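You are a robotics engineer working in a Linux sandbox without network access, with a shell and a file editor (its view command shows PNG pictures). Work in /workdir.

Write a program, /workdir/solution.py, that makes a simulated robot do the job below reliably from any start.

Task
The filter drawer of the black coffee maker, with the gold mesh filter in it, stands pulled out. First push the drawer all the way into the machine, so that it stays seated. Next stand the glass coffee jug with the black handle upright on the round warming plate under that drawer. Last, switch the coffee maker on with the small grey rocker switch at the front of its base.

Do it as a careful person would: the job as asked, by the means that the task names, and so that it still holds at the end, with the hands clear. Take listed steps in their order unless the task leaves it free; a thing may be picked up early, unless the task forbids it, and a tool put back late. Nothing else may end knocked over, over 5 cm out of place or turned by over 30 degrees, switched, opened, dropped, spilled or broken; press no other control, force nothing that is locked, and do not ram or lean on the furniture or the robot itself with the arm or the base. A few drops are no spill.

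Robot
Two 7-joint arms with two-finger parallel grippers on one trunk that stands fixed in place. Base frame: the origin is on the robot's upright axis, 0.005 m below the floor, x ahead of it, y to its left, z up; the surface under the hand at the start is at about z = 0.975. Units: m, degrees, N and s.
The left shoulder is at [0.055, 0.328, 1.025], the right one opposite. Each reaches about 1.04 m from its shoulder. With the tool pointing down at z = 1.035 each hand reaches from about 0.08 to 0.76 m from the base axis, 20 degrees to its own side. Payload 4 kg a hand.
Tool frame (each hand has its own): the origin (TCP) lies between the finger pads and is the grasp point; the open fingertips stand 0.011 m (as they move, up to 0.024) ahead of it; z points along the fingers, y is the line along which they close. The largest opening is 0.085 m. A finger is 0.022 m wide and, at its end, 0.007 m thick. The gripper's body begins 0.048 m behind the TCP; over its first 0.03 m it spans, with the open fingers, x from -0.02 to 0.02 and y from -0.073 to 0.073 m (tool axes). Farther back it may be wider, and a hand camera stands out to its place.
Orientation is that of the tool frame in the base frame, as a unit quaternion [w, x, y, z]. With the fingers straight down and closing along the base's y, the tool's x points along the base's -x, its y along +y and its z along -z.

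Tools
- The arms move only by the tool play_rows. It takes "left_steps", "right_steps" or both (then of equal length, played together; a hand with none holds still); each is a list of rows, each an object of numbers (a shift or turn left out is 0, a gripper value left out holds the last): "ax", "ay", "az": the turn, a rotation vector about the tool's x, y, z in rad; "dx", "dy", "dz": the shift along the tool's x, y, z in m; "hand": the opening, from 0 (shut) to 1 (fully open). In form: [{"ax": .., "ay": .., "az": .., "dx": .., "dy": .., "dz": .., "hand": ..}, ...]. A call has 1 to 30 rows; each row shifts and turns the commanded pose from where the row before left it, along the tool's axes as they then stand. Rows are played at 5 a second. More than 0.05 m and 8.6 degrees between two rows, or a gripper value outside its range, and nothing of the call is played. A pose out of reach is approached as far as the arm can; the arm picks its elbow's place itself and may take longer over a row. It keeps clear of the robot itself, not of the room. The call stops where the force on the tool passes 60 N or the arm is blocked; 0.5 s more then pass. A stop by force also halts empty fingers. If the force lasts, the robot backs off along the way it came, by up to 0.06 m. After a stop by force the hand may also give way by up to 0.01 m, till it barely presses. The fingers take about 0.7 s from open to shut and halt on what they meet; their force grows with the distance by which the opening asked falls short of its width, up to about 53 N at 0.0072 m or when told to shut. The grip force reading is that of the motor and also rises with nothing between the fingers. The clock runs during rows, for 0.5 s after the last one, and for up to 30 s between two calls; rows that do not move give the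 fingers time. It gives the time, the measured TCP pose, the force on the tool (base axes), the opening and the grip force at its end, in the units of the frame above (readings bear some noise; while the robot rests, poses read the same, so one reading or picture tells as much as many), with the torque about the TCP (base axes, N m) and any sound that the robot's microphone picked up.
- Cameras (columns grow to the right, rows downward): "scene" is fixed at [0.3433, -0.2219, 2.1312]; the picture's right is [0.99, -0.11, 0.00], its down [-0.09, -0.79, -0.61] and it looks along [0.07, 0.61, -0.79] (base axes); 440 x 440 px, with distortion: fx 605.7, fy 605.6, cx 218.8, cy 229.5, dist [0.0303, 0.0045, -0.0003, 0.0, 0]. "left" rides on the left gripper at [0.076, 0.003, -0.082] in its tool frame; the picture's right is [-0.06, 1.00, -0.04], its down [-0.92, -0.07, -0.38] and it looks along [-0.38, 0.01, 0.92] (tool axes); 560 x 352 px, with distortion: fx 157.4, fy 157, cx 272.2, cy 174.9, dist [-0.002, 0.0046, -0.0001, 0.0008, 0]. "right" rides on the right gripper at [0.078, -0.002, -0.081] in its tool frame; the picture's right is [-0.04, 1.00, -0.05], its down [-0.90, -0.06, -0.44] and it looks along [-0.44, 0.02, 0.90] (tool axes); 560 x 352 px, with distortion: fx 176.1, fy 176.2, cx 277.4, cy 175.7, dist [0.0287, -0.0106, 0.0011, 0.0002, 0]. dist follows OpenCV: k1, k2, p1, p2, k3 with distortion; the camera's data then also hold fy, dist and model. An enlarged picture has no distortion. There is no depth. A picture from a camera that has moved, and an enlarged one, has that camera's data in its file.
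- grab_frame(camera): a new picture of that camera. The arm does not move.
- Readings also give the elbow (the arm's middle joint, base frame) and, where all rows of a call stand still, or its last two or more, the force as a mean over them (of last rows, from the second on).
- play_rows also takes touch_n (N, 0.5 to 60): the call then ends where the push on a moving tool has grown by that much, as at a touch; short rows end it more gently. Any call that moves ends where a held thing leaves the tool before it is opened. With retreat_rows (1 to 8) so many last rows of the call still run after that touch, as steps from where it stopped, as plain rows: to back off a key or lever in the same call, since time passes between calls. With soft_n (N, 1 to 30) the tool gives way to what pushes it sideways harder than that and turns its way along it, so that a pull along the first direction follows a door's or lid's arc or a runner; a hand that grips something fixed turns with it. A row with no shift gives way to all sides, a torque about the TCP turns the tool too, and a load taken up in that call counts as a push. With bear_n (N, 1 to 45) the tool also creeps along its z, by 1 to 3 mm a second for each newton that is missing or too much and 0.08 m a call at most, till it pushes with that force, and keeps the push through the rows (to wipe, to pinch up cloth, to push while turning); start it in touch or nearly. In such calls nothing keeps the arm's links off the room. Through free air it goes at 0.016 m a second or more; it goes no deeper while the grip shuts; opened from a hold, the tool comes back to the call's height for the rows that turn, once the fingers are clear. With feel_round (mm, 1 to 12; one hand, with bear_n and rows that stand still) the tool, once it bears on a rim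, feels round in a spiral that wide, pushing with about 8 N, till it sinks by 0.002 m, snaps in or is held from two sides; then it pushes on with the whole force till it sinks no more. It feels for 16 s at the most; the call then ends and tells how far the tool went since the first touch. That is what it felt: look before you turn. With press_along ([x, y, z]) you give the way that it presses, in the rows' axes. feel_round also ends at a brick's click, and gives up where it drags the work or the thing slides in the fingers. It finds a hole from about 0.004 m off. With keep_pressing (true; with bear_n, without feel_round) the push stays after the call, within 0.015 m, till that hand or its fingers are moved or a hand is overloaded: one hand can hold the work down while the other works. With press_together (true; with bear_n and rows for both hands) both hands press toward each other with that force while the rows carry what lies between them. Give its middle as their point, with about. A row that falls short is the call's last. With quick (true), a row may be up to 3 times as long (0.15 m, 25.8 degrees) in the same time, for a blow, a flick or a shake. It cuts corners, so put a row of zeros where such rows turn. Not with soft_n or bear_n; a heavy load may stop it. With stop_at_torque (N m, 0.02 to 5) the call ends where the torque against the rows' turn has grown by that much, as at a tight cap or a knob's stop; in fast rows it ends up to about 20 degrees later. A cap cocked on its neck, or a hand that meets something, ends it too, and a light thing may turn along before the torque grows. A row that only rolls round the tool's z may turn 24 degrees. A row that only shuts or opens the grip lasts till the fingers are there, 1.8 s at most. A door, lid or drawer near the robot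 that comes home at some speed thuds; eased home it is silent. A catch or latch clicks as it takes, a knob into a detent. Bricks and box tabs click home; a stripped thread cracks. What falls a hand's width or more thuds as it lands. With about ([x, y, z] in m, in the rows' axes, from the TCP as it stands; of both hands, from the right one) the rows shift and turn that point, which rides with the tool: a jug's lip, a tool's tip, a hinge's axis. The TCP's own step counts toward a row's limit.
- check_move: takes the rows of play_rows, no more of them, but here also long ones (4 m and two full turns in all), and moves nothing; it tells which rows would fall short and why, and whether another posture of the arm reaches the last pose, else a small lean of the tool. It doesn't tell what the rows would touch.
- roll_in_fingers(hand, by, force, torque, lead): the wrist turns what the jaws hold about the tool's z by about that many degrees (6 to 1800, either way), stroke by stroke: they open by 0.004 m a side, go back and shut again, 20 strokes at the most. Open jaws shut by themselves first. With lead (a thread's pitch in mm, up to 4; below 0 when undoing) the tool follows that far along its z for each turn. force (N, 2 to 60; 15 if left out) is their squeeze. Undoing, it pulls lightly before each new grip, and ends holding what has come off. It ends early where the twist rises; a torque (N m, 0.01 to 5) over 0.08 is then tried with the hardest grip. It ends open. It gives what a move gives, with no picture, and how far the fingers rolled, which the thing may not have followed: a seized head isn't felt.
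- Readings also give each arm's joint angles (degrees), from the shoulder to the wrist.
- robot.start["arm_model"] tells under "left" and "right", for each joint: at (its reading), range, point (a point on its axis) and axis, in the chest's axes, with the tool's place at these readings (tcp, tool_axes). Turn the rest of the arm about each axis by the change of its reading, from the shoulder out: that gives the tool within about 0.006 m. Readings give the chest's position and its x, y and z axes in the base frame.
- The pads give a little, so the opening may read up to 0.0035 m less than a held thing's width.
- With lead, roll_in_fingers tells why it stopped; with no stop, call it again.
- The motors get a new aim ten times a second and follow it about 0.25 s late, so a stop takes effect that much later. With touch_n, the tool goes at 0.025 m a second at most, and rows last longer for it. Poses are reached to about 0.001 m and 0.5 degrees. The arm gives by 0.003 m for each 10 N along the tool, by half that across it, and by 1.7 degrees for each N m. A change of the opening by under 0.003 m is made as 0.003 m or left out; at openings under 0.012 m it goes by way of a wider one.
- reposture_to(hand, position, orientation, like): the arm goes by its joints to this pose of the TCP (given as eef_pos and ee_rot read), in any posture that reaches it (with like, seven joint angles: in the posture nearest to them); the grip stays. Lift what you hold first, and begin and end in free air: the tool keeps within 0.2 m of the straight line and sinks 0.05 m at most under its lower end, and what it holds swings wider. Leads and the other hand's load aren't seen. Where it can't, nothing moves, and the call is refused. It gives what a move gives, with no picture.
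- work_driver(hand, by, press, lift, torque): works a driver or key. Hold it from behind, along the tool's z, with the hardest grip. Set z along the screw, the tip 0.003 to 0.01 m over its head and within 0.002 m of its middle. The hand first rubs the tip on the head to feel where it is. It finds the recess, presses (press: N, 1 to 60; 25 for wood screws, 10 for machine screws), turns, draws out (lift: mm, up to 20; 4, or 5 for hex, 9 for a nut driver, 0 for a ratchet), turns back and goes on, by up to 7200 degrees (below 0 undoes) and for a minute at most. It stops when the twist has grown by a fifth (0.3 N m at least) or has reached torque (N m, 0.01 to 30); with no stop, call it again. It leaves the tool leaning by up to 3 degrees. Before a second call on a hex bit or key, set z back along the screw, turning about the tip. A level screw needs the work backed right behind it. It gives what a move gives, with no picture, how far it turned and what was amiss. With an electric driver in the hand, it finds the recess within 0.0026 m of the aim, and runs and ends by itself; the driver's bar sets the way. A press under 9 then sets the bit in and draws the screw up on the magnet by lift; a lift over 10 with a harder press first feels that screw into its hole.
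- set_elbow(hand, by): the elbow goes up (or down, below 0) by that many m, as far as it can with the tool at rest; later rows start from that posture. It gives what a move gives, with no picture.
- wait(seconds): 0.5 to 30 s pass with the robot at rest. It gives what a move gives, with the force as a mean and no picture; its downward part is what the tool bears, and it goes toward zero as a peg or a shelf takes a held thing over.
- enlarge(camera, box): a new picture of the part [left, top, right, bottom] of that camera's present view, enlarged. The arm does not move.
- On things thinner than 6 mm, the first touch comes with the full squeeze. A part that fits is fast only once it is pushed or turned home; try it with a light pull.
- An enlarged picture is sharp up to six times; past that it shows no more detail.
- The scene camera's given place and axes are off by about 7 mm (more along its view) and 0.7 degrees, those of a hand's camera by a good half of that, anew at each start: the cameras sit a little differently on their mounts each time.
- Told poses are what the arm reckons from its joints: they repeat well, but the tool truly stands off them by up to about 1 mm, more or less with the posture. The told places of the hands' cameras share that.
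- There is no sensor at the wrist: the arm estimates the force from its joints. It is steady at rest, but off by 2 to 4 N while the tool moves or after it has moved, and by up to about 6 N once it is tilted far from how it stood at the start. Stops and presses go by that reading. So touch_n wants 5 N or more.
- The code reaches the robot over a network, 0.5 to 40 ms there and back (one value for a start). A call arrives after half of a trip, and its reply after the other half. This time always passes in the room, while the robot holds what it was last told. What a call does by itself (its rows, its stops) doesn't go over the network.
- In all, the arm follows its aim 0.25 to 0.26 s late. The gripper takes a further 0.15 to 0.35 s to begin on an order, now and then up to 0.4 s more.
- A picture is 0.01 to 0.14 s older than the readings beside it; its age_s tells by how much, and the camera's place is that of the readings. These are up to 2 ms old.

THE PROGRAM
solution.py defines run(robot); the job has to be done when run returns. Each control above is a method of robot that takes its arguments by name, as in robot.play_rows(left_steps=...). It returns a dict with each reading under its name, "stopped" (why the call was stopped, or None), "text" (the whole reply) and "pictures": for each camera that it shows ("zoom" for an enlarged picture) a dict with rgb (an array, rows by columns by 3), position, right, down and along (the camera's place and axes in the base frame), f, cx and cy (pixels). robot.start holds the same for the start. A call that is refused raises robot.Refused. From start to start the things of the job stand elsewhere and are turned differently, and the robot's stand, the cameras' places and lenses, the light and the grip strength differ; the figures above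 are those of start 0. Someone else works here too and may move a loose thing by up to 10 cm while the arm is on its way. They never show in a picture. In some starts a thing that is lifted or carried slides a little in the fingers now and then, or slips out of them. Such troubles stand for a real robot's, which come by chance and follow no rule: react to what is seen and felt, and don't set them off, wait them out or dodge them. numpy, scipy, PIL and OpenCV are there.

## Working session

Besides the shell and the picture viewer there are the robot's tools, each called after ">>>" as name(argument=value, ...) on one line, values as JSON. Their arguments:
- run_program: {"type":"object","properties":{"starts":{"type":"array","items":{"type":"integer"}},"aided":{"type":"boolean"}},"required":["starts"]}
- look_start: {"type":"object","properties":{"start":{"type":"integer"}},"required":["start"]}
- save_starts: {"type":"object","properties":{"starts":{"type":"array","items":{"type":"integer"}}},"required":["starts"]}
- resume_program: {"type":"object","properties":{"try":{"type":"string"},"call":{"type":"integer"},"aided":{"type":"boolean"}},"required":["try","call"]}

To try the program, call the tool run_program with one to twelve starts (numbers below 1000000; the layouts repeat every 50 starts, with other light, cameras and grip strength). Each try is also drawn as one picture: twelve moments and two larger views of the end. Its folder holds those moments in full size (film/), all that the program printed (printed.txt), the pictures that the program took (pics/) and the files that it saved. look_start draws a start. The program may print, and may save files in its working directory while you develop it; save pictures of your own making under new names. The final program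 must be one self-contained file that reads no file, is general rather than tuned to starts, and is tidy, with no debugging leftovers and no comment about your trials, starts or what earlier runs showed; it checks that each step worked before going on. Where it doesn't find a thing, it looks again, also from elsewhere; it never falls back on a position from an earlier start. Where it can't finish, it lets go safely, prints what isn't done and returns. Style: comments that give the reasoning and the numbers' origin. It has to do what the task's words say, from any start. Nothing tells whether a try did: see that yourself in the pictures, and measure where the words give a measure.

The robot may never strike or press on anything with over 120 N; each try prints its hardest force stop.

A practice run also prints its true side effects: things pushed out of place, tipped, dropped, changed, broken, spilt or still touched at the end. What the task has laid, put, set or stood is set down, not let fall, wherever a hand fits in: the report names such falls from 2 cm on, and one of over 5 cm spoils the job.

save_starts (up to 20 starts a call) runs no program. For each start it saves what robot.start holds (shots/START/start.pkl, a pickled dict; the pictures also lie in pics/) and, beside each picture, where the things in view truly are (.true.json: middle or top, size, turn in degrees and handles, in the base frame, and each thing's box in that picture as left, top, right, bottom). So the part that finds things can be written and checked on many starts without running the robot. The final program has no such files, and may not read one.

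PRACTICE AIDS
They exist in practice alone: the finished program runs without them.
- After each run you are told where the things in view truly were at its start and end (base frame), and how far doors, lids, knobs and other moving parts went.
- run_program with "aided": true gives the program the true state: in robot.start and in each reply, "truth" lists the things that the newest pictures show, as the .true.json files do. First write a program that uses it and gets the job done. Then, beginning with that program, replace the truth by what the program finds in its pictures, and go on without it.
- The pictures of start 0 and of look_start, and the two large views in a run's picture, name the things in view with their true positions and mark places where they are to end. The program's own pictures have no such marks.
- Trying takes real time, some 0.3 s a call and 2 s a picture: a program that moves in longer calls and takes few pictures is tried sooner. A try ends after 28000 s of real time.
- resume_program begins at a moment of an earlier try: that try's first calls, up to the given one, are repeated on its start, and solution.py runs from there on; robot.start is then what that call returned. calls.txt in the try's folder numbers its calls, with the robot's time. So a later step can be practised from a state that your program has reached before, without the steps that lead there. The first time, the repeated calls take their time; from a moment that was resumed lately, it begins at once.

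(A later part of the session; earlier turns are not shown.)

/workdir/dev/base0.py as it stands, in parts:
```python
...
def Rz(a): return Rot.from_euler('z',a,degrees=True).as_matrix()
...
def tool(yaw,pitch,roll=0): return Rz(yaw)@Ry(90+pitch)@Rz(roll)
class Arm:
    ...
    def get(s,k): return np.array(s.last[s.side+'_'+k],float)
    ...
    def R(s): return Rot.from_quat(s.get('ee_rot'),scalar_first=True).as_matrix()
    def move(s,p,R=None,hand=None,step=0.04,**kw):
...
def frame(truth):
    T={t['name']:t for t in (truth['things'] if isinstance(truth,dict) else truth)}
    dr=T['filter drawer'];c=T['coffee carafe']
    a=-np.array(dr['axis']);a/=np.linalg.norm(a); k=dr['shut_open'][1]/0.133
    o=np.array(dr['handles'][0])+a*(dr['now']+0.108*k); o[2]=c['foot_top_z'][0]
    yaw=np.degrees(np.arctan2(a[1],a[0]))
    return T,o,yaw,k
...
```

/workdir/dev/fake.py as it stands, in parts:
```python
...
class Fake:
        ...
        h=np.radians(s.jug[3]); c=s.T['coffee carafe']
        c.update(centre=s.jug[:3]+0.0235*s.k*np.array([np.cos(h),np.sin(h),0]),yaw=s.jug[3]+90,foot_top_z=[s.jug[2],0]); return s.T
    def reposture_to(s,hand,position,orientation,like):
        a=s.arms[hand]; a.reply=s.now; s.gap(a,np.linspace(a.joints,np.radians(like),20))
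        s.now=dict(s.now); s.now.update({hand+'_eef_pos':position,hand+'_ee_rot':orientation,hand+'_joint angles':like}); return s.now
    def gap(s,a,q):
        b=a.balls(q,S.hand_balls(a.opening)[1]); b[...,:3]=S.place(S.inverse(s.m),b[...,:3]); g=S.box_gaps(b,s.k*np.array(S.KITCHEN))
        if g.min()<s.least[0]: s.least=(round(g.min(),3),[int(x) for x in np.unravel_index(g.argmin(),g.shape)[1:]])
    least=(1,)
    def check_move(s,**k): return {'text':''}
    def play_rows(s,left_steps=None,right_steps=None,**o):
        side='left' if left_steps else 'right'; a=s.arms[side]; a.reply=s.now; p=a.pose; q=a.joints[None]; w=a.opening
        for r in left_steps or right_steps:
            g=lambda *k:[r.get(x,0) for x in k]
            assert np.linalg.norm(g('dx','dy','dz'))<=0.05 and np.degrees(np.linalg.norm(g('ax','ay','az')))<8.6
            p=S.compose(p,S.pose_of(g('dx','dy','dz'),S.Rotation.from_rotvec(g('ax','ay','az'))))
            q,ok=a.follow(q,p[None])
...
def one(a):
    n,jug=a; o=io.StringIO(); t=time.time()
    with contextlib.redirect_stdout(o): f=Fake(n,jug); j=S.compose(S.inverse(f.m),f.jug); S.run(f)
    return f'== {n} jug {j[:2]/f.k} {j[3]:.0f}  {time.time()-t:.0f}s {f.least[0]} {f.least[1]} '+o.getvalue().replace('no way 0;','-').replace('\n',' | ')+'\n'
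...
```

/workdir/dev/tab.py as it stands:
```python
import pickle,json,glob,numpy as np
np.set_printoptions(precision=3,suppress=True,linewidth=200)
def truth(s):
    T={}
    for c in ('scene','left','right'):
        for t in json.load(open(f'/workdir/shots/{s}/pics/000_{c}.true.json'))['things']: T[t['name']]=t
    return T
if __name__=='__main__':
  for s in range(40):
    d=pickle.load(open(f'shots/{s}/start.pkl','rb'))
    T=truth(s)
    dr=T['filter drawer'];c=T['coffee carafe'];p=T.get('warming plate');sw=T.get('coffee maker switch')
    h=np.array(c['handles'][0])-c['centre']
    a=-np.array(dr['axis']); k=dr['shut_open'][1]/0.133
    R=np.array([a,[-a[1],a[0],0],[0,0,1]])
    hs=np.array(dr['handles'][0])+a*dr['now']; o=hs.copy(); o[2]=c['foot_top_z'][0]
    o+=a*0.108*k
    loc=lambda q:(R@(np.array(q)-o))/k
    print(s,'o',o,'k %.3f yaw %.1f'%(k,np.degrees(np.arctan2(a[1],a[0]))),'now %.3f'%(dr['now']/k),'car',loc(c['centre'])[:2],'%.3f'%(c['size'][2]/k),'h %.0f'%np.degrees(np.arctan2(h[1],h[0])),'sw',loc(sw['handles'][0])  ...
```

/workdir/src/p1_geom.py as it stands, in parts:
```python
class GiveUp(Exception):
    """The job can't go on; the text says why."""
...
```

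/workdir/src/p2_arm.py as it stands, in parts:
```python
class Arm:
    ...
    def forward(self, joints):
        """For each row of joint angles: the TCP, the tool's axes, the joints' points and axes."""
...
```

>>> run_program(starts=[5,87,14,12,27,34,13,38], aided=true)

```text
start 5: the program ran to its end; ended at 188 s after 209 calls; force stops 0; side effects: none; picture: runs/012_start5/film.png
truly, at the start (base frame, m): filter drawer middle [0.494, 0.504, 1.124], slid to 0.1163 (shut 0.0, open 0.121); coffee carafe middle [0.297, 0.492, 0.959], turned -145.0 degrees; warming plate top [0.632, 0.519, 0.93], turned -84.0 degrees; coffee maker switch middle [0.546, 0.51, 0.91], turned to -12.0 degrees (shut -12.0, open 12.0); round storage lid middle [0.666, -0.428, 0.975], turned -83.0 degrees; plastic bowl lid middle [0.696, -0.247, 1.019], turned 96.0 degrees; dish rack middle [0.688, -0.353, 0.961], turned -84.0 degrees; dishwasher latch middle [0.339, -0.227, 0.782], slid to 0.0 (shut 0.0, open 0.053); mesh coffee filter middle [0.514, 0.506, 1.138], turned -84.0 degrees; floral pot lid middle [0.456, 0.22, 0.991], turned -84.0 degrees; wooden drain board middle [0.693, -0.351, 0.896], turned -84.0 degrees; glass turntable plate middle [0.495, 0.002, 0.958], turned -84.0 degrees; glass turntable plate middle [0.495, 0.005, 0.948], turned -84.0 degrees; stemless wine glass middle [0.687, -0.149, 0.948], turned -83.0 degrees; tub lid middle [0.755, -0.394, 0.983], turned -84.0 degrees; dishwasher program dial middle [0.33, -0.433, 0.715], turned to 0.0 degrees (shut 0.0, open 180.0)
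truly, at the end (base frame, m): filter drawer middle [0.611, 0.518, 1.124], slid to 0.0 (shut 0.0, open 0.121); coffee carafe middle [0.612, 0.515, 0.998], turned -80.0 degrees; warming plate top [0.634, 0.52, 0.93], turned -85.0 degrees; coffee maker switch middle [0.547, 0.512, 0.91], turned to -11.3 degrees (shut -12.0, open 12.0); mesh coffee filter middle [0.631, 0.52, 1.138], turned -84.0 degrees; water tank middle [0.647, 0.408, 1.022], turned -84.0 degrees; coffee maker middle [0.669, 0.488, 1.056], turned -85.0 degrees; floral pot lid middle [0.456, 0.22, 0.991], turned -84.0 degrees; little wooden sign middle [0.704, 0.272, 0.98], turned -84.0 degrees; round storage lid middle [0.666, -0.428, 0.975], turned -83.0 degrees; plastic bowl lid middle [0.696, -0.247, 1.019], turned 96.0 degrees; dish rack middle [0.688, -0.353, 0.961], turned -84.0 degrees; dishwasher latch middle [0.339, -0.227, 0.782], slid to 0.0 (shut 0.0, open 0.053); vase of yellow flowers middle [0.78, 0.284, 1.024], turned -84.0 degrees; towel drawer middle [0.456, 0.335, 0.7], slid to 0.0 (shut 0.0, open 0.368); wooden drain board middle [0.693, -0.351, 0.896], turned -84.0 degrees
truly, parts that move: filter drawer slides from 0 (shut) to 121 (open) mm: 116.3 at the start, 0 to 116.3 on the way, 0 at the end; coffee maker switch turns from -12 (shut) to 12 (open) degrees: -12 at the start, -12 to -11.3 on the way, -11.3 at the end; dishwasher latch slides from 0 (shut) to 53 (open) mm: 0 at the start, 0 to 0 on the way, 0 at the end; dishwasher program dial turns from 0 (shut) to 180 (open) degrees: 0 at the start, 0 to 0 on the way, 0 at the end; towel drawer slides from 0 (shut) to 368 (open) mm: 0 at the start, 0 to 0 on the way, 0 at the end
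no way 0; way 0 3.5  30 20
press 9 [-0.6  2.6  5.2]
no way 0; way 0 6.2  [-0.18 -0.02] (6, -30, 90) 56 175
Trying again: the fingers missed the jug
no way 0; way 0 4.8  [-0.18 -0.02] (6, -60, 90) 56 175
w 7.1 68N tilt 1 z 11; w 7.1 68N tilt 1 z 11; press 6 [0.3 1.  3.6]
way 0 4.2 swing 90 185 (13, 180, 45)
w 13.2 68N tilt 0 z 10; w 13.2 68N tilt 0 z 48; press 8 [1.8 2.2 5. ]
press 8 [0.9 2.5 4.2]
[-12.0][-12.0][-11.9][-11.9][-11.9][-11.9][-11.9]press 7 [1.5 3.  3.  4.4 6.  6.1 7.5]
press 6 [2.1 2.5 4. ]
[-11.8][-11.8][-11.8][-11.8][-11.8][-11.8][-11.7]press 7 [1.3 2.6 3.2 4.7 5.8 6.7 8.3]
press 5 [0.5 2.  4. ]
[-11.4][-11.4][-11.4][-11.4][-11.4][-11.4][-11.3]press 7 [0.1 1.6 2.9 2.8 5.  6.7 6.6]
Not done: switch the coffee maker on (the rocker does not go over).
least link gap 0.015

start 87: the program ran to its end; ended at 1 s after 3 calls; force stops 0; side effects: none; picture: runs/012_start87/film.png
truly, at the start (base frame, m): filter drawer middle [0.858, -0.139, 1.232], slid to 0.1277 (shut 0.0, open 0.133); coffee carafe middle [0.695, -0.018, 1.051], turned -55.0 degrees; warming plate top [0.976, -0.236, 1.019], turned -129.0 degrees; coffee maker switch middle [0.902, -0.176, 0.997], turned to -12.0 degrees (shut -12.0, open 12.0); floral pot lid middle [0.608, -0.328, 1.084], turned -129.0 degrees; baking sheet middle [0.53, -0.447, 1.018], turned -128.0 degrees; baking sheet middle [0.533, -0.444, 1.005], turned -129.0 degrees; baking sheet middle [0.535, -0.441, 0.993], turned -131.0 degrees; glass turntable plate middle [0.466, -0.526, 1.048], turned -129.0 degrees; glass turntable plate middle [0.468, -0.523, 1.037], turned -129.0 degrees; drying mat middle [0.537, -0.479, 0.979], turned -129.0 degrees; little wooden sign middle [0.838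, -0.482, 1.071], turned -129.0 degrees; water tank middle [0.9, -0.333, 1.12], turned -129.0 degrees; balled-up oven mitt middle [0.78, -0.611, 1.021]; towel drawer middle [0.696, -0.239, 0.766], slid to 0.0 (shut 0.0, open 0.404); dishwasher start button middle [0.265, -0.414, 0.778], slid to -0.0 (shut 0.0, open 0.003)
truly, at the end (base frame, m): filter drawer middle [0.858, -0.139, 1.232], slid to 0.1277 (shut 0.0, open 0.133); coffee carafe middle [0.695, -0.018, 1.051], turned -55.0 degrees; warming plate top [0.976, -0.236, 1.019], turned -129.0 degrees; coffee maker switch middle [0.902, -0.176, 0.997], turned to -12.0 degrees (shut -12.0, open 12.0); floral pot lid middle [0.608, -0.328, 1.084], turned -129.0 degrees; baking sheet middle [0.53, -0.447, 1.018], turned -128.0 degrees; baking sheet middle [0.533, -0.444, 1.005], turned -129.0 degrees; baking sheet middle [0.535, -0.441, 0.993], turned -131.0 degrees; glass turntable plate middle [0.466, -0.526, 1.048], turned -129.0 degrees; glass turntable plate middle [0.468, -0.523, 1.037], turned -129.0 degrees; drying mat middle [0.537, -0.479, 0.979], turned -129.0 degrees; little wooden sign middle [0.838, -0.482, 1.071], turned -129.0 degrees; water tank middle [0.9, -0.333, 1.12], turned -129.0 degrees; balled-up oven mitt middle [0.78, -0.611, 1.021]; towel drawer middle [0.696, -0.239, 0.766], slid to 0.0 (shut 0.0, open 0.404); dishwasher start button middle [0.265, -0.414, 0.778], slid to -0.0 (shut 0.0, open 0.003)
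truly, parts that move: filter drawer slides from 0 (shut) to 133 (open) mm: 127.7 at the start, 127.7 to 127.7 on the way, 127.7 at the end; coffee maker switch turns from -12 (shut) to 12 (open) degrees: -12 at the start, -12 to -12 on the way, -12 at the end; towel drawer slides from 0 (shut) to 404 (open) mm: 0 at the start, 0 to 0 on the way, 0 at the end; dishwasher start button slides from 0 (shut) to 3 (open) mm: -0 at the start, -0 to -0 on the way, -0 at the end
way 0 2.1 swing
Not done: shut the filter drawer; stand the jug on the warming plate; switch the coffee maker on (it found no way there; nothing moved).

start 14: the program ran to its end; ended at 0 s after 1 calls; force stops 0; side effects: none; picture: runs/012_start14/film.png
truly, at the start (base frame, m): filter drawer middle [0.618, 0.382, 1.071], slid to 0.1028 (shut 0.0, open 0.117); coffee carafe middle [0.552, 0.408, 0.912], turned 105.0 degrees; warming plate top [0.743, 0.369, 0.884], turned -96.0 degrees; coffee maker switch middle [0.66, 0.377, 0.865], turned to -12.0 degrees (shut -12.0, open 12.0); floral pot lid middle [0.518, 0.123, 0.943], turned -96.0 degrees; glass turntable plate middle [0.511, -0.092, 0.91], turned -96.0 degrees; glass turntable plate middle [0.512, -0.088, 0.899], turned -96.0 degrees; baking sheet middle [0.52, -0.003, 0.882], turned -94.0 degrees; baking sheet middle [0.52, 0.0, 0.871], turned -96.0 degrees; baking sheet middle [0.521, 0.004, 0.86], turned -98.0 degrees; drying mat middle [0.541, -0.022, 0.849], turned -96.0 degrees; mesh coffee filter middle [0.638, 0.38, 1.084], turned -96.0 degrees
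truly, at the end (base frame, m): filter drawer middle [0.618, 0.382, 1.071], slid to 0.1028 (shut 0.0, open 0.117); coffee carafe middle [0.552, 0.408, 0.912], turned 105.0 degrees; warming plate top [0.743, 0.369, 0.884], turned -96.0 degrees; coffee maker switch middle [0.66, 0.377, 0.865], turned to -12.0 degrees (shut -12.0, open 12.0); floral pot lid middle [0.518, 0.123, 0.943], turned -96.0 degrees; glass turntable plate middle [0.511, -0.092, 0.91], turned -96.0 degrees; glass turntable plate middle [0.512, -0.088, 0.899], turned -96.0 degrees; baking sheet middle [0.52, -0.003, 0.882], turned -94.0 degrees; baking sheet middle [0.52, 0.0, 0.871], turned -96.0 degrees; baking sheet middle [0.521, 0.004, 0.86], turned -98.0 degrees; drying mat middle [0.541, -0.022, 0.849], turned -96.0 degrees; mesh coffee filter middle [0.638, 0.38, 1.084], turned -96.0 degrees
truly, parts that move: filter drawer slides from 0 (shut) to 117 (open) mm: 102.8 at the start, 102.8 to 102.8 on the way, 102.8 at the end; coffee maker switch turns from -12 (shut) to 12 (open) degrees: -12 at the start, -12 to -12 on the way, -12 at the end
Not done: shut the filter drawer; stand the jug on the warming plate; switch the coffee maker on (it found no way there; nothing moved).

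start 12: the program ran to its end; ended at 167 s after 204 calls; force stops 0; side effects: none; picture: runs/012_start12/film.png
truly, at the start (base frame, m): filter drawer middle [0.571, 0.401, 1.082], slid to 0.0991 (shut 0.0, open 0.117); coffee carafe middle [0.391, 0.394, 0.923], turned 24.0 degrees; warming plate top [0.693, 0.4, 0.894], turned -90.0 degrees; coffee maker switch middle [0.608, 0.401, 0.875], turned to -12.0 degrees (shut -12.0, open 12.0); mesh coffee filter middle [0.591, 0.401, 1.096], turned -90.0 degrees; floral pot lid middle [0.49, 0.132, 0.952], turned -90.0 degrees; glass turntable plate middle [0.503, -0.083, 0.921], turned -90.0 degrees; glass turntable plate middle [0.503, -0.079, 0.911], turned -90.0 degrees; baking sheet middle [0.504, 0.007, 0.894], turned -89.0 degrees; baking sheet middle [0.504, 0.011, 0.883], turned -90.0 degrees; baking sheet middle [0.504, 0.015, 0.872], turned -92.0 degrees; drying mat middle [0.527, -0.009, 0.859], turned -90.0 degrees; water tank middle [0.694, 0.292, 0.983], turned -90.0 degrees; coffee maker middle [0.723, 0.366, 1.016], turned -90.0 degrees
truly, at the end (base frame, m): filter drawer middle [0.672, 0.401, 1.082], slid to 0.0 (shut 0.0, open 0.117); coffee carafe middle [0.674, 0.395, 0.96], turned -77.0 degrees; coffee maker switch middle [0.611, 0.403, 0.875], turned to -11.3 degrees (shut -12.0, open 12.0); mesh coffee filter middle [0.692, 0.401, 1.096], turned -91.0 degrees; water tank middle [0.695, 0.292, 0.983], turned -91.0 degrees; coffee maker middle [0.725, 0.367, 1.016], turned -91.0 degrees; floral pot lid middle [0.49, 0.132, 0.952], turned -90.0 degrees; little wooden sign middle [0.734, 0.156, 0.95], turned -90.0 degrees; glass turntable plate middle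 [0.503, -0.083, 0.921], turned -90.0 degrees; glass turntable plate middle [0.503, -0.079, 0.911], turned -90.0 degrees; baking sheet middle [0.504, 0.007, 0.894], turned -89.0 degrees; baking sheet middle [0.504, 0.011, 0.883], turned -90.0 degrees; vase of yellow flowers middle [0.809, 0.158, 0.983], turned -90.0 degrees; baking sheet middle [0.504, 0.015, 0.872], turned -92.0 degrees; drying mat middle [0.527, -0.009, 0.859], turned -90.0 degrees; towel drawer middle [0.503, 0.243, 0.672], slid to 0.0 (shut 0.0, open 0.356)
truly, parts that move: filter drawer slides from 0 (shut) to 117 (open) mm: 99.1 at the start, -0 to 99.1 on the way, 0 at the end; coffee maker switch turns from -12 (shut) to 12 (open) degrees: -12 at the start, -12 to -11.3 on the way, -11.3 at the end; cup cupboard left door turns from 0 (shut) to 86 (open) degrees: 0 at the start, 0 to 0 on the way, 0 at the end; towel drawer slides from 0 (shut) to 356 (open) mm: 0 at the start, 0 to 0 on the way, 0 at the end
way 0 2.9 
way 2 1.3  (0.0, -15, 0)
press 8 [1.2 3.8 6.1]
no way 0; way 0 7.4  [-0.22 -0.02] (6, 420, 90) -85 210
w 7.2 62N tilt 0 z 11; w 6.7 62N tilt 4 z 0; press 4 [2.4 2.5 4.5]
way 0 6.7 swing 90 195 (12, 180, 45)
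w 12.8 62N tilt 0 z 11; w 12.8 62N tilt 0 z 50; press 8 [1.  2.4 4.6]
press 7 [1.5 2.1 3.7]
[-11.8][-11.8][-11.8][-11.8][-11.8][-11.8][-11.8]press 7 [0.3 0.5 1.4 3.  3.7 4.8 6.3]
press 8 [0.9 2.7 4.9]
[-11.7][-11.7][-11.7][-11.7][-11.7][-11.6]press 6 [1.9 1.8 4.  5.5 5.2 7. ]
press 9 [0.7 2.8 5. ]
[-11.4][-11.4][-11.4][-11.3][-11.3][-11.3][-11.3]press 7 [1.8 1.7 3.7 5.5 5.6 5.7 2.3]
Not done: switch the coffee maker on (the rocker does not go over).
least link gap 0.040

start 27: the program ran to its end; ended at 36 s after 35 calls; force stops 0; side effects: none; picture: runs/012_start27/film.png
truly, at the start (base frame, m): filter drawer middle [0.626, 0.397, 1.115], slid to 0.1072 (shut 0.0, open 0.12); coffee carafe middle [0.503, 0.387, 0.951], turned 119.0 degrees; warming plate top [0.756, 0.387, 0.922], turned -94.0 degrees; coffee maker switch middle [0.669, 0.394, 0.902], turned to -12.0 degrees (shut -12.0, open 12.0); plastic bowl lid middle [0.677, -0.373, 1.011], turned 86.0 degrees; stemless wine glass middle [0.683, -0.27, 0.94], turned -94.0 degrees; dish rack middle [0.651, -0.476, 0.953], turned -94.0 degrees; round storage lid middle [0.616, -0.526, 0.966], turned -95.0 degrees; glass turntable plate middle [0.526, -0.093, 0.949], turned -94.0 degrees; glass turntable plate middle [0.527, -0.089, 0.939], turned -94.0 degrees; wooden drain board middle [0.656, -0.474, 0.888], turned -94.0 degrees; lid middle [0.774, -0.277, 0.973], turned -94.0 degrees; tub lid middle [0.708, -0.527, 0.975], turned -94.0 degrees; empty jam jar middle [0.774, -0.277, 0.931], turned -94.0 degrees; dishwasher latch middle [0.332, -0.289, 0.774], slid to 0.0 (shut 0.0, open 0.053); baking sheet middle [0.533, 0.0, 0.922], turned -93.0 degrees
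truly, at the end (base frame, m): filter drawer middle [0.735, 0.39, 1.115], slid to 0.0466 (shut 0.0, open 0.12); coffee carafe middle [0.503, 0.387, 0.951], turned 119.0 degrees; warming plate top [0.803, 0.373, 0.922], turned -103.0 degrees; coffee maker switch middle [0.718, 0.393, 0.902], turned to -12.0 degrees (shut -12.0, open 12.0); mesh coffee filter middle [0.755, 0.385, 1.129], turned -103.0 degrees; plastic bowl lid middle [0.677, -0.373, 1.011], turned 86.0 degrees; stemless wine glass middle [0.682, -0.271, 0.94], turned -95.0 degrees; dish rack middle [0.651, -0.476, 0.953], turned -94.0 degrees; round storage lid middle [0.616, -0.526, 0.966], turned -95.0 degrees; water tank middle [0.779, 0.264, 1.013], turned -103.0 degrees; coffee maker middle [0.825, 0.332, 1.047], turned -103.0 degrees; glass turntable plate middle [0.526, -0.093, 0.95], turned -95.0 degrees; glass turntable plate middle [0.526, -0.09, 0.939], turned -95.0 degrees; wooden drain board middle [0.656, -0.474, 0.888], turned -94.0 degrees; lid middle [0.774, -0.277, 0.973], turned -94.0 degrees; tub lid middle [0.708, -0.527, 0.975], turned -94.0 degrees
truly, parts that move: filter drawer slides from 0 (shut) to 120 (open) mm: 107.2 at the start, 46.6 to 107.2 on the way, 46.6 at the end; coffee maker switch turns from -12 (shut) to 12 (open) degrees: -12 at the start, -12 to -12 on the way, -12 at the end; dishwasher latch slides from 0 (shut) to 53 (open) mm: 0 at the start, 0 to 0 on the way, 0 at the end
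press 9 [1.5 1.1 1.2]
STOP stopped in row 9 (left hand): the arm was blocked (hand on something outside); the command
Not done: shut the filter drawer; stand the jug on the warming plate; switch the coffee maker on (stopped in row 9 (left hand): the arm was blocked (hand on something outside); the commanded pose is now the measured one).
least link gap 0.042

start 34: the program ran to its end; ended at 142 s after 177 calls; force stops 0; side effects: none; picture: runs/012_start34/film.png
truly, at the start (base frame, m): filter drawer middle [0.569, 0.481, 1.091], slid to 0.1167 (shut 0.0, open 0.119); coffee carafe middle [0.46, 0.43, 0.929], turned -96.0 degrees; warming plate top [0.708, 0.494, 0.9], turned -85.0 degrees; coffee maker switch middle [0.622, 0.486, 0.881], turned to -12.0 degrees (shut -12.0, open 12.0); mesh coffee filter middle [0.589, 0.482, 1.105], turned -85.0 degrees; glass turntable plate middle [0.565, -0.012, 0.927], turned -85.0 degrees; glass turntable plate middle [0.565, -0.008, 0.917], turned -85.0 degrees; floral pot lid middle [0.53, 0.204, 0.961], turned -85.0 degrees; baking sheet middle [0.557, 0.079, 0.9], turned -83.0 degrees; baking sheet middle [0.556, 0.083, 0.888], turned -85.0 degrees; baking sheet middle [0.556, 0.086, 0.877], turned -87.0 degrees; drying mat middle [0.582, 0.064, 0.864], turned -85.0 degrees
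truly, at the end (base frame, m): filter drawer middle [0.686, 0.493, 1.091], slid to 0.0 (shut 0.0, open 0.119); coffee carafe middle [0.689, 0.492, 0.967], turned -81.0 degrees; warming plate top [0.709, 0.494, 0.9], turned -85.0 degrees; coffee maker switch middle [0.624, 0.487, 0.881], turned to -11.4 degrees (shut -12.0, open 12.0); mesh coffee filter middle [0.706, 0.494, 1.105], turned -85.0 degrees; water tank middle [0.721, 0.385, 0.99], turned -85.0 degrees; coffee maker middle [0.743, 0.463, 1.024], turned -85.0 degrees; floral pot lid middle [0.53, 0.204, 0.961], turned -85.0 degrees; little wooden sign middle [0.775, 0.251, 0.946], turned -85.0 degrees; vase of yellow flowers middle [0.85, 0.261, 1.003], turned -85.0 degrees; glass turntable plate middle [0.565, -0.012, 0.927], turned -85.0 degrees; glass turntable plate middle [0.565, -0.008, 0.917], turned -85.0 degrees; baking sheet middle [0.557, 0.079, 0.9], turned -83.0 degrees; towel drawer middle [0.532, 0.316, 0.675], slid to 0.0 (shut 0.0, open 0.361); baking sheet middle [0.556, 0.083, 0.888], turned -85.0 degrees; baking sheet middle [0.556, 0.086, 0.877], turned -87.0 degrees
truly, parts that move: filter drawer slides from 0 (shut) to 119 (open) mm: 116.7 at the start, -0 to 116.7 on the way, 0 at the end; coffee maker switch turns from -12 (shut) to 12 (open) degrees: -12 at the start, -12 to -11.4 on the way, -11.4 at the end; towel drawer slides from 0 (shut) to 361 (open) mm: 0 at the start, 0 to 0 on the way, 0 at the end
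way 2 0.8  (0.0, -15, 0)
press 7 [0.4 1.5 4.5]
way 0 9.1 swing 70 185 (13, 180, 45)
w 13.2 86N tilt 0 z 13; w 13.2 86N tilt 0 z 52; press 8 [-0.5  1.7  4.1]
press 6 [ 0.7 -0.5  3.3]
[-11.7][-11.7][-11.7][-11.7][-11.7][-11.7][-11.6]press 7 [0.  1.5 2.7 3.6 5.  5.9 6.5]
press 7 [0.2 1.8 3.3]
[-11.6][-11.6][-11.6][-11.6][-11.6][-11.6]press 6 [1.1 2.9 3.8 4.8 6.9 7.5]
press 8 [0.8 2.5 4.7]
[-11.5][-11.5][-11.5][-11.5][-11.5][-11.5][-11.5]press 7 [1.2 2.  4.1 5.4 6.  5.6 5.6]
Not done: switch the coffee maker on (the rocker does not go over).
least link gap 0.018

start 13: the program ran to its end; ended at 195 s after 218 calls; force stops 0; side effects: none; picture: runs/012_start13/film.png
truly, at the start (base frame, m): filter drawer middle [0.621, 0.448, 1.241], slid to 0.1286 (shut 0.0, open 0.134); coffee carafe middle [0.533, 0.459, 1.058], turned 103.0 degrees; coffee maker switch middle [0.679, 0.446, 1.004], turned to -12.0 degrees (shut -12.0, open 12.0); floral pot lid middle [0.536, 0.141, 1.094], turned -92.0 degrees; dishwasher latch middle [0.338, -0.329, 0.862], slid to 0.0 (shut 0.0, open 0.059); glass turntable plate middle [0.544, -0.104, 1.058], turned -92.0 degrees; glass turntable plate middle [0.544, -0.1, 1.047], turned -92.0 degrees; mesh coffee filter middle [0.644, 0.448, 1.257], turned -92.0 degrees; plastic bowl lid middle [0.727, -0.402, 1.126], turned 88.0 degrees; dishwasher stop button middle [0.313, -0.244, 0.784], slid to -0.0 (shut 0.0, open 0.003); dishwasher hot wash button middle [0.314, -0.208, 0.784], slid to -0.0 (shut 0.0, open 0.003); dish rack middle [0.702, -0.521, 1.062], turned -92.0 degrees; dishwasher heated dry button middle [0.315, -0.171, 0.784], slid to -0.0 (shut 0.0, open 0.003); round storage lid middle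 [0.664, -0.592, 1.077], turned -92.0 degrees; baking sheet middle [0.548, -0.001, 1.027], turned -90.0 degrees; baking sheet middle [0.546, 0.009, 1.001], turned -94.0 degrees
truly, at the end (base frame, m): filter drawer middle [0.759, 0.447, 1.241], slid to 0.0 (shut 0.0, open 0.134); coffee carafe middle [0.76, 0.443, 1.101], turned -89.0 degrees; coffee maker switch middle [0.689, 0.452, 1.004], turned to -11.6 degrees (shut -12.0, open 12.0); water tank middle [0.778, 0.321, 1.128], turned -94.0 degrees; coffee maker middle [0.817, 0.404, 1.165], turned -94.0 degrees; dishwasher latch middle [0.338, -0.329, 0.862], slid to 0.0 (shut 0.0, open 0.059); floral pot lid middle [0.536, 0.141, 1.094], turned -92.0 degrees; glass turntable plate middle [0.544, -0.104, 1.058], turned -92.0 degrees; glass turntable plate middle [0.544, -0.1, 1.047], turned -92.0 degrees; little wooden sign middle [0.816, 0.162, 1.075], turned -92.0 degrees; plastic bowl lid middle [0.727, -0.402, 1.126], turned 88.0 degrees; dishwasher stop button middle [0.313, -0.244, 0.784], slid to -0.0 (shut 0.0, open 0.003); dishwasher hot wash button middle [0.314, -0.208, 0.784], slid to -0.0 (shut 0.0, open 0.003); vase of yellow flowers middle [0.901, 0.163, 1.131], turned -92.0 degrees; dish rack middle [0.702, -0.521, 1.062], turned -92.0 degrees; dishwasher heated dry button middle [0.315, -0.171, 0.784], slid to -0.0 (shut 0.0, open 0.003)
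truly, parts that move: filter drawer slides from 0 (shut) to 134 (open) mm: 128.6 at the start, -0 to 128.6 on the way, 0 at the end; coffee maker switch turns from -12 (shut) to 12 (open) degrees: -12 at the start, -12 to -11.6 on the way, -11.6 at the end; dishwasher latch slides from 0 (shut) to 59 (open) mm: 0 at the start, 0 to 0 on the way, 0 at the end; dishwasher stop button slides from 0 (shut) to 3 (open) mm: -0 at the start, -0 to -0 on the way, -0 at the end; dishwasher hot wash button slides from 0 (shut) to 3 (open) mm: -0 at the start, -0 to -0 on the way, -0 at the end; dishwasher heated dry button slides from 0 (shut) to 3 (open) mm: -0 at the start, -0 to -0 on the way, -0 at the end; towel drawer slides from 0 (shut) to 407 (open) mm: 0 at the start, 0 to 0 on the way, 0 at the end
press 9 [0.8 0.5 1. ]
no way 0; way 0 3.5  [-0.33 -0.02] (14, 0, 70) -200 175
w 14.9 36N tilt 1 z 10; w 14.9 36N tilt 4 z 1; press 7 [1.  2.1 5.3]
way 0 3.8 swing 90 185 (14, 180, 45)
Trying again: the jug has been moved
way 0 2.2  185 (14, 180, 39)
w 14.9 36N tilt 1 z 11; w 14.9 36N tilt 0 z 57; press 7 [1.1 2.6 4.2]
press 8 [0.6 3.  5.5]
[-12.0][-11.9][-11.9][-11.9][-11.9][-11.9][-11.9]press 7 [1.1 1.4 3.  4.9 5.1 4.  4. ]
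press 7 [0.1 2.1 3.1]
[-11.8][-11.8][-11.8][-11.8][-11.8][-11.8][-11.8]press 7 [1.1 2.6 2.9 4.  5.7 6.1 6.4]
press 9 [0.6 2.  4.3]
[-11.7][-11.7][-11.7][-11.7][-11.6][-11.6][-11.6]press 7 [1.9 3.1 3.5 5.2 5.3 5.1 2.4]
Not done: switch the coffee maker on (the rocker does not go over).
least link gap 0.048

start 38: the program ran to its end; ended at 1 s after 3 calls; force stops 0; side effects: none; picture: runs/012_start38/film.png
truly, at the start (base frame, m): filter drawer middle [0.577, 0.494, 1.215], slid to 0.1131 (shut 0.0, open 0.131); coffee carafe middle [0.479, 0.538, 1.037], turned -97.0 degrees; warming plate top [0.714, 0.507, 1.005], turned -85.0 degrees; floral pot lid middle [0.52, 0.187, 1.07], turned -85.0 degrees; dishwasher latch middle [0.385, -0.293, 0.845], slid to 0.0 (shut 0.0, open 0.057); mesh coffee filter middle [0.599, 0.496, 1.23], turned -85.0 degrees; glass turntable plate middle [0.558, -0.05, 1.035], turned -85.0 degrees; glass turntable plate middle [0.558, -0.045, 1.024], turned -85.0 degrees; baking sheet middle [0.549, 0.05, 1.005], turned -83.0 degrees; water tank middle [0.728, 0.387, 1.104], turned -85.0 degrees; baking sheet middle [0.548, 0.054, 0.993], turned -85.0 degrees; baking sheet middle [0.547, 0.059, 0.98], turned -87.0 degrees; dishwasher stop button middle [0.351, -0.214, 0.769], slid to -0.0 (shut 0.0, open 0.003); dishwasher hot wash button middle [0.348, -0.179, 0.769], slid to -0.0 (shut 0.0, open 0.003); drying mat middle [0.575, 0.034, 0.966], turned -85.0 degrees; dishwasher program dial middle [0.373, -0.514, 0.773], turned to 0.0 degrees (shut 0.0, open 180.0)
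truly, at the end (base frame, m): filter drawer middle [0.577, 0.494, 1.215], slid to 0.1131 (shut 0.0, open 0.131); coffee carafe middle [0.479, 0.538, 1.037], turned -97.0 degrees; coffee maker switch middle [0.621, 0.498, 0.984], turned to -12.0 degrees (shut -12.0, open 12.0); floral pot lid middle [0.52, 0.187, 1.07], turned -85.0 degrees; dishwasher latch middle [0.385, -0.293, 0.845], slid to 0.0 (shut 0.0, open 0.057); glass turntable plate middle [0.558, -0.05, 1.035], turned -85.0 degrees; glass turntable plate middle [0.558, -0.045, 1.024], turned -85.0 degrees; dishwasher stop button middle [0.351, -0.214, 0.769], slid to -0.0 (shut 0.0, open 0.003); water tank middle [0.728, 0.387, 1.104], turned -85.0 degrees; dishwasher hot wash button middle [0.348, -0.179, 0.769], slid to -0.0 (shut 0.0, open 0.003); dishwasher program dial middle [0.373, -0.514, 0.773], turned to 0.0 degrees (shut 0.0, open 180.0); plastic bowl lid middle [0.77, -0.317, 1.102], turned 95.0 degrees; baking sheet middle [0.549, 0.05, 1.005], turned -83.0 degrees; round storage lid middle [0.733, -0.508, 1.055], turned -85.0 degrees; baking sheet middle [0.548, 0.054, 0.993], turned -85.0 degrees; dishwasher heated dry button middle [0.344, -0.143, 0.769], slid to -0.0 (shut 0.0, open 0.003)
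truly, parts that move: filter drawer slides from 0 (shut) to 131 (open) mm: 113.1 at the start, 113.1 to 113.1 on the way, 113.1 at the end; dishwasher latch slides from 0 (shut) to 57 (open) mm: 0 at the start, 0 to 0 on the way, 0 at the end; dishwasher stop button slides from 0 (shut) to 3 (open) mm: -0 at the start, -0 to -0 on the way, -0 at the end; dishwasher hot wash button slides from 0 (shut) to 3 (open) mm: -0 at the start, -0 to -0 on the way, -0 at the end; dishwasher program dial turns from 0 (shut) to 180 (open) degrees: 0 at the start, 0 to 0 on the way, 0 at the end; coffee maker switch turns from -12 (shut) to 12 (open) degrees: -12 at the start, -12 to -12 on the way, -12 at the end; dishwasher heated dry button slides from 0 (shut) to 3 (open) mm: -0 at the start, -0 to -0 on the way, -0 at the end
Not done: shut the filter drawer; stand the jug on the warming plate; switch the coffee maker on (it found no way there; nothing moved).
```

View /workdir/runs/012_start27/film.png

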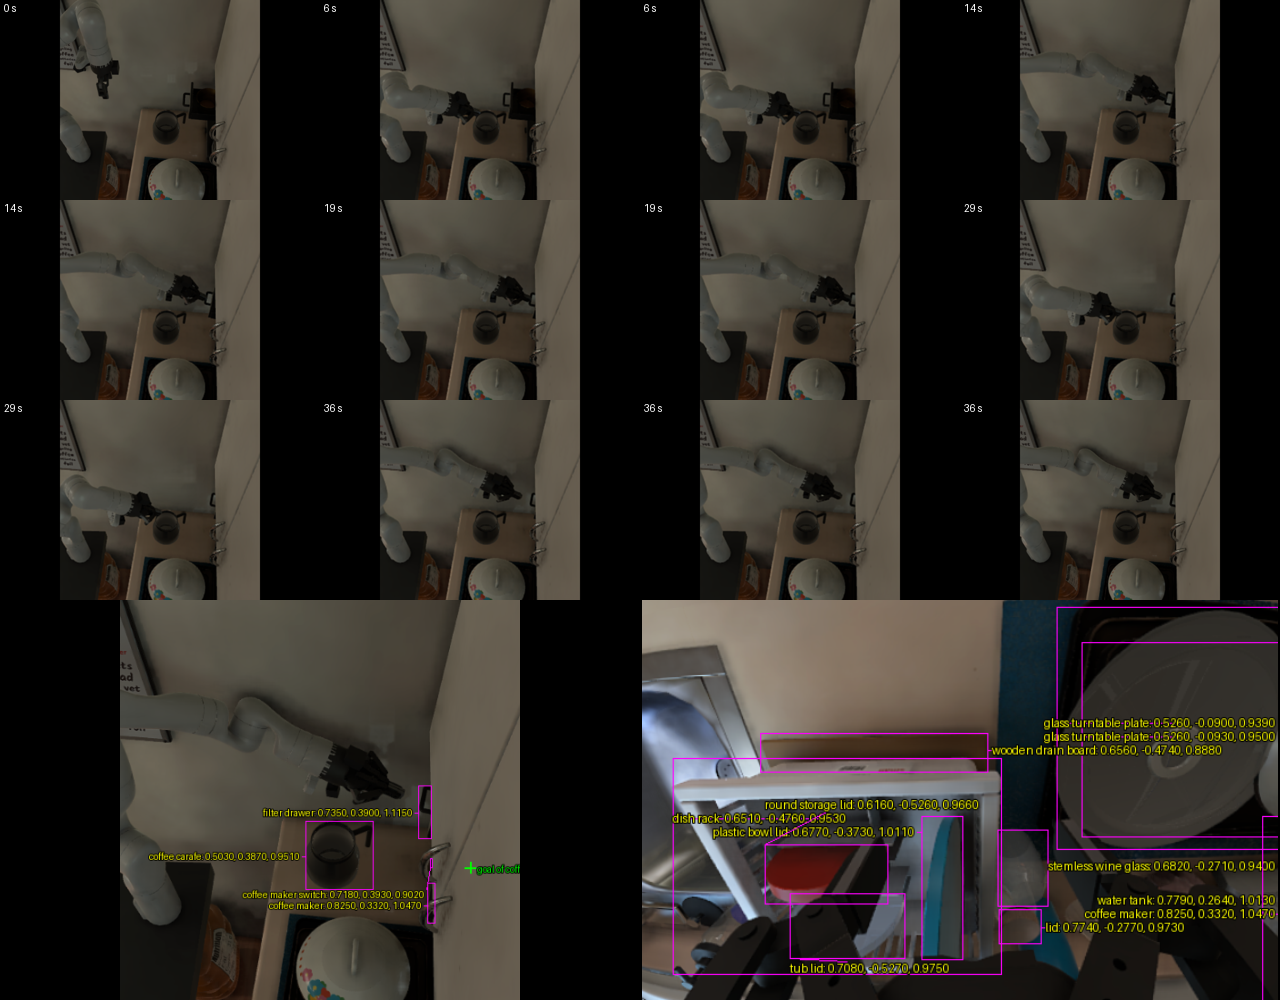

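```bash
cd /workdir && grep -h -i repost runs/012_start*/calls.txt | cut -c1-200 | head -12; grep -i -A12 "sw0\|switch" runs/006_start25/printed.txt | cut -c1-210 | tail -22; cat > /tmp/t.py <<'E'
import sys; sys.path.insert(0,'/workdir/dev')
from fake import *
def rp(s,hand,position,orientation,like): print(np.round(like), s.arms[hand].forward(np.radians([like]))[2][0,3]); raise S.GiveUp('x')
Fake.reposture_to=rp
for n in (14,37,38,5,13,34): print(one((n,None))[:200])
E
python /tmp/t.py
```

```text
65 65.4 s reposture_to
68 74.2 s reposture_to
41 36.9 s reposture_to
73 79.5 s reposture_to
[]
   TRUE {'name': 'coffee maker switch', 'centre': [0.633, 0.423, 0.99], 'handles': [[0.628, 0.423, 0.989]], 'axis': [0.0, 1.0, 0.0], 'pivot': [0.635, 0.423, 0.99], 'now': -1.9}
   TRUE {'name': 'coffee carafe', 'centre': [0.703, 0.422, 1.084], 'yaw': -90.0, 'tilt': 0, 'foot_top_z': [1.011, 1.158], 'handles': [[0.624, 0.422, 1.093]]}
move [0.6077 0.422  1.0099] -> [0.6072 0.4221 1.0114] rot err 0.2 [ -26.4   16.6  -15.7  105.7   -6.5   24.2 -162.1] F [-3.5  2.3  2.6] w 0.0 None
[]
   TRUE {'name': 'coffee maker switch', 'centre': [0.633, 0.423, 0.99], 'handles': [[0.629, 0.423, 0.991]], 'axis': [0.0, 1.0, 0.0], 'pivot': [0.635, 0.423, 0.99], 'now': 11.5}
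   TRUE {'name': 'coffee carafe', 'centre': [0.703, 0.422, 1.084], 'yaw': -90.0, 'tilt': 0, 'foot_top_z': [1.011, 1.158], 'handles': [[0.624, 0.422, 1.093]]}
move [0.6096 0.422  1.0099] -> [0.6073 0.4211 1.0104] rot err 0.2 [ -26.3   16.7  -15.6  105.6   -6.5   24.3 -162.2] F [-8.3  0.6  3. ] w 0.0 None
[]
   TRUE {'name': 'coffee maker switch', 'centre': [0.633, 0.423, 0.99], 'handles': [[0.629, 0.423, 0.991]], 'axis': [0.0, 1.0, 0.0], 'pivot': [0.635, 0.423, 0.99], 'now': 12.0}
   TRUE {'name': 'coffee carafe', 'centre': [0.703, 0.422, 1.084], 'yaw': -90.0, 'tilt': 0, 'foot_top_z': [1.011, 1.158], 'handles': [[0.624, 0.422, 1.093]]}
move [0.5565 0.422  1.0099] -> [0.5592 0.4227 1.0079] rot err 0.3 [ -33.2   11.4  -19.6  113.4  -13.3   22.4 -154.1] F [ 2.2 -0.5 -2. ] w 0.0 None
move [0.4807 0.3925 1.166 ] -> [0.4808 0.3916 1.1666] rot err 0.2 [ -26.5    1.5  -15.9   86.4   -3.1   72.7 -169. ] F [ 0.5  1.  -0.2] w 0.0 None
[ -16.5    1.5  -25.9   86.4   -3.1   72.7 -169. ] [ -26.5    1.5  -15.9   86.3   -3.1   72.7 -169. ] 0.7000000000000028 [0.481  0.3918 1.1663]
[ -46.5    1.5    4.1   86.3   -3.1   72.7 -169. ] [ -26.5    1.5  -15.9   86.3   -3.1   72.7 -169. ] 0.7999999999999972 [0.4809 0.3918 1.1664]
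[ -26.5    1.5  -15.9   86.3   -3.1   72.7 -169. ] [ -26.5    1.5  -15.9   86.3   -3.1   72.7 -169. ] 0.8000000000000043 [0.4809 0.3918 1.1664]
clock: 50.1
left_eef_pos: [0.4809, 0.3918, 1.1664]
left_ee_rot: [0.172, 0.0, 0.985, 0.002]
left_contact_force: [0.5, 1.1, -0.2]
left_wrist_torque: [-0.07, 0.23, -0.05]
left_gripper_width: 0.0Traceback (most recent call last):
  File "/tmp/t.py", line 5, in <module>
    for n in (14,37,38,5,13,34): print(one((n,None))[:200])
                                       ~~~^^^^^^^^^^
  File "/workdir/dev/fake.py", line 52, in one
    return f'== {n} jug {j[:2]/f.k} {j[3]:.0f}  {time.time()-t:.0f}s {f.least[0]} {f.least[1]} '+o.getvalue().replace('no way 0;','-').replace('\n',' | ')+'\n'
                                                                                   ~~~~~~~^^^
IndexError: tuple index out of range
```

```bash
cd /workdir && sed -i 's/least=(1,)/least=(1,0)/' dev/fake.py && python /tmp/t.py; sed -n 98,125p runs/011_start0/calls.txt | tr '\n' ';'
cat dev/base0.py > solution.py; cat >> solution.py <<'E'
import io,contextlib
def q(a,*x,**k):
    with contextlib.redirect_stdout(io.StringIO()): return a.move(*x,**k)
def state(a):
    r=a.r.grab_frame(camera=a.side); return {t['name']:t for t in r['truth']}
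def run(robot):
    a=Arm(robot,'left'); T,o,yaw,k=frame(robot.start['truth']); M=Rz(yaw); R=tool(yaw,30)
    h=np.array(T['filter drawer']['handles'][0]); p=h-R[:,2]*0.029
    q(a,np.array([0.35,0.33,1.26]),tool(yaw,45),hand=0); q(a,p-M[:,0]*0.03,R); q(a,p-M[:,0]*0.004,R)
    f0=a.get('contact_force')
    for i in range(15):
        q(a,a.p+M[:,0]*0.008); T=state(a); d=T['filter drawer']
        print(i,(M.T@(f0-a.get('contact_force'))).round(1),d['now'],d['axis'],T.get('coffee maker switch',{}).get('centre'))
E
```

```text
== 14 jug [-0.242  0.014] 21  0s 1 0 [ -70.  -43.  -11.  106.  -48.   87. -130.] [-0.042  0.061  1.332] | Not done: shut the filter drawer; stand the jug on the warming plate; switch the coffee maker 
== 37 jug [-0.349  0.013] -106  0s -0.007 [18, 0] [ 63. -36.   6. 106.  43.  80. 127.] [-0.048 -0.551  1.366] | Not done: shut the filter drawer; stand the jug on the warming plate; switch the coffee 
== 38 jug [-0.212  0.048] 168  0s 0.043 [12, 5] [ -71.  -43.  -11.  106.  -48.   87. -130.] [-0.041  0.061  1.332] | Not done: shut the filter drawer; stand the jug on the warming plate; switch the co
== 5 jug [-0.357 -0.01 ] 119  1s 0.005 [23, 0] - way 0 3.3  30 20 | - way 0 5.9  [-0.18 -0.02] (6, -30, 90) 56 175 | way 0 4.2 swing 90 185 (13, 180, 45) | [ -56.    3.  -42.   93.    2.   85. -167.] 
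== 13 jug [-0.264  0.002] 15  2s 0.022 [18, 0] - way 0 4.9  [-0.33 -0.02] (14, 0, 70) -200 175 | way 0 3.4 swing 90 185 (14, 180, 45) | [-164.  -19. -138.   56.  -13.  109. -153.] [0.189 0.276 1.422] 
== 34 jug [-0.258 -0.05 ] 169  1s 0.028 [18, 0] way 0 9.3 swing 70 185 (13, 180, 45) | [-110.  -40.  -60.  103.  -34.   98. -123.] [0.145 0.069 1.344] | Not done: stand the jug on the warming plate; s
98 104.8 s check_move;99 107.7 s play_rows;100 107.8 s enlarge;101 107.8 s enlarge;102 107.8 s enlarge;103 110.0 s play_rows;104 112.2 s play_rows;105 113.0 s play_rows;106 113.7 s play_rows;107 114.4 s play_rows;108 115.2 s play_rows;109 115.9 s play_rows;110 116.7 s play_rows;111 117.4 s play_rows;112 118.1 s play_rows;113 118.9 s play_rows;114 120.2 s play_rows;115 120.6 s check_move;116 122.4 s play_rows;117 124.5 s play_rows;118 124.6 s enlarge;119 124.6 s enlarge;120 124.6 s enlarge;121 124.8 s check_move;122 126.5 s play_rows;123 126.6 s enlarge;124 126.6 s enlarge;125 126.7 s enlarge;
```

>>> run_program(starts=[27], aided=true)

```text
start 27: the program ran to its end; ended at 15 s after 33 calls; force stops 0; side effects: coffee drawer is still touched; picture: runs/013_start27/film.png
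truly, at the start (base frame, m): filter drawer middle [0.626, 0.397, 1.115], slid to 0.1072 (shut 0.0, open 0.12); coffee carafe middle [0.503, 0.387, 0.951], turned 119.0 degrees; warming plate top [0.756, 0.387, 0.922], turned -94.0 degrees; coffee maker switch middle [0.669, 0.394, 0.902], turned to -12.0 degrees (shut -12.0, open 12.0); plastic bowl lid middle [0.677, -0.373, 1.011], turned 86.0 degrees; stemless wine glass middle [0.683, -0.27, 0.94], turned -94.0 degrees; dish rack middle [0.651, -0.476, 0.953], turned -94.0 degrees; round storage lid middle [0.616, -0.526, 0.966], turned -95.0 degrees; glass turntable plate middle [0.526, -0.093, 0.949], turned -94.0 degrees; glass turntable plate middle [0.527, -0.089, 0.939], turned -94.0 degrees; wooden drain board middle [0.656, -0.474, 0.888], turned -94.0 degrees; lid middle [0.774, -0.277, 0.973], turned -94.0 degrees; tub lid middle [0.708, -0.527, 0.975], turned -94.0 degrees; empty jam jar middle [0.774, -0.277, 0.931], turned -94.0 degrees; dishwasher latch middle [0.332, -0.289, 0.774], slid to 0.0 (shut 0.0, open 0.053); baking sheet middle [0.533, 0.0, 0.922], turned -93.0 degrees
truly, at the end (base frame, m): filter drawer middle [0.733, 0.391, 1.115], slid to 0.0442 (shut 0.0, open 0.12); coffee carafe middle [0.503, 0.387, 0.951], turned 119.0 degrees; warming plate top [0.799, 0.375, 0.922], turned -103.0 degrees; coffee maker switch middle [0.714, 0.395, 0.902], turned to -12.0 degrees (shut -12.0, open 12.0); plastic bowl lid middle [0.677, -0.373, 1.011], turned 86.0 degrees; water tank middle [0.775, 0.265, 1.013], turned -103.0 degrees; coffee maker middle [0.821, 0.334, 1.047], turned -103.0 degrees; stemless wine glass middle [0.683, -0.27, 0.94], turned -94.0 degrees; dish rack middle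 [0.651, -0.476, 0.953], turned -94.0 degrees; round storage lid middle [0.616, -0.526, 0.966], turned -95.0 degrees; glass turntable plate middle [0.526, -0.093, 0.95], turned -94.0 degrees; glass turntable plate middle [0.527, -0.089, 0.939], turned -94.0 degrees; wooden drain board middle [0.656, -0.474, 0.888], turned -94.0 degrees; lid middle [0.774, -0.277, 0.973], turned -94.0 degrees; tub lid middle [0.708, -0.527, 0.975], turned -94.0 degrees; empty jam jar middle [0.774, -0.277, 0.931], turned -94.0 degrees
truly, parts that move: filter drawer slides from 0 (shut) to 120 (open) mm: 107.2 at the start, 44.2 to 107.2 on the way, 44.2 at the end; coffee maker switch turns from -12 (shut) to 12 (open) degrees: -12 at the start, -12 to -12 on the way, -12 at the end; dishwasher latch slides from 0 (shut) to 53 (open) mm: 0 at the start, 0 to 0 on the way, 0 at the end
0 [ 2.1  0.1 -1.4] 0.107 [-1.0, 0.08, 0.0] [0.67, 0.394, 0.902]
1 [12.9 -3.8 -4.1] 0.1063 [-1.0, 0.09, 0.0] [0.672, 0.396, 0.902]
2 [12.2 -3.  -3.5] 0.0988 [-1.0, 0.09, 0.0] [0.672, 0.396, 0.903]
3 [12.6 -4.8 -4.4] 0.0911 [-1.0, 0.1, 0.0] [0.673, 0.397, 0.902]
4 [12.2 -3.7 -4.6] 0.084 [-1.0, 0.1, 0.0] [0.673, 0.397, 0.903]
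5 [12.9 -3.8 -3.8] 0.0759 [-1.0, 0.1, 0.0] [0.673, 0.397, 0.903]
6 [12.3 -3.6 -3.8] 0.0683 [-1.0, 0.1, 0.0] [0.674, 0.397, 0.903]
7 [12.8 -5.3 -3.6] 0.0604 [-1.0, 0.1, 0.0] [0.674, 0.397, 0.903]
8 [12.  -4.3 -4.5] 0.0529 [-1.0, 0.1, 0.01] [0.674, 0.397, 0.903]
9 [11.1 -4.6 -5.1] 0.0457 [-1.0, 0.1, 0.01] [0.674, 0.398, 0.903]
10 [ 3.4 -2.8 -2.9] 0.0444 [-0.99, 0.14, 0.0] [0.685, 0.392, 0.902]
11 [ 7.6 -5.2 -2.6] 0.0444 [-0.99, 0.16, 0.0] [0.692, 0.393, 0.902]
12 [ 7.3 -6.7 -2.1] 0.0444 [-0.98, 0.19, 0.0] [0.699, 0.394, 0.902]
13 [ 7.3 -4.8 -3.1] 0.0442 [-0.98, 0.21, 0.0] [0.708, 0.395, 0.902]
14 [ 8.2 -6.  -2.9] 0.0442 [-0.97, 0.23, 0.0] [0.714, 0.395, 0.902]
```

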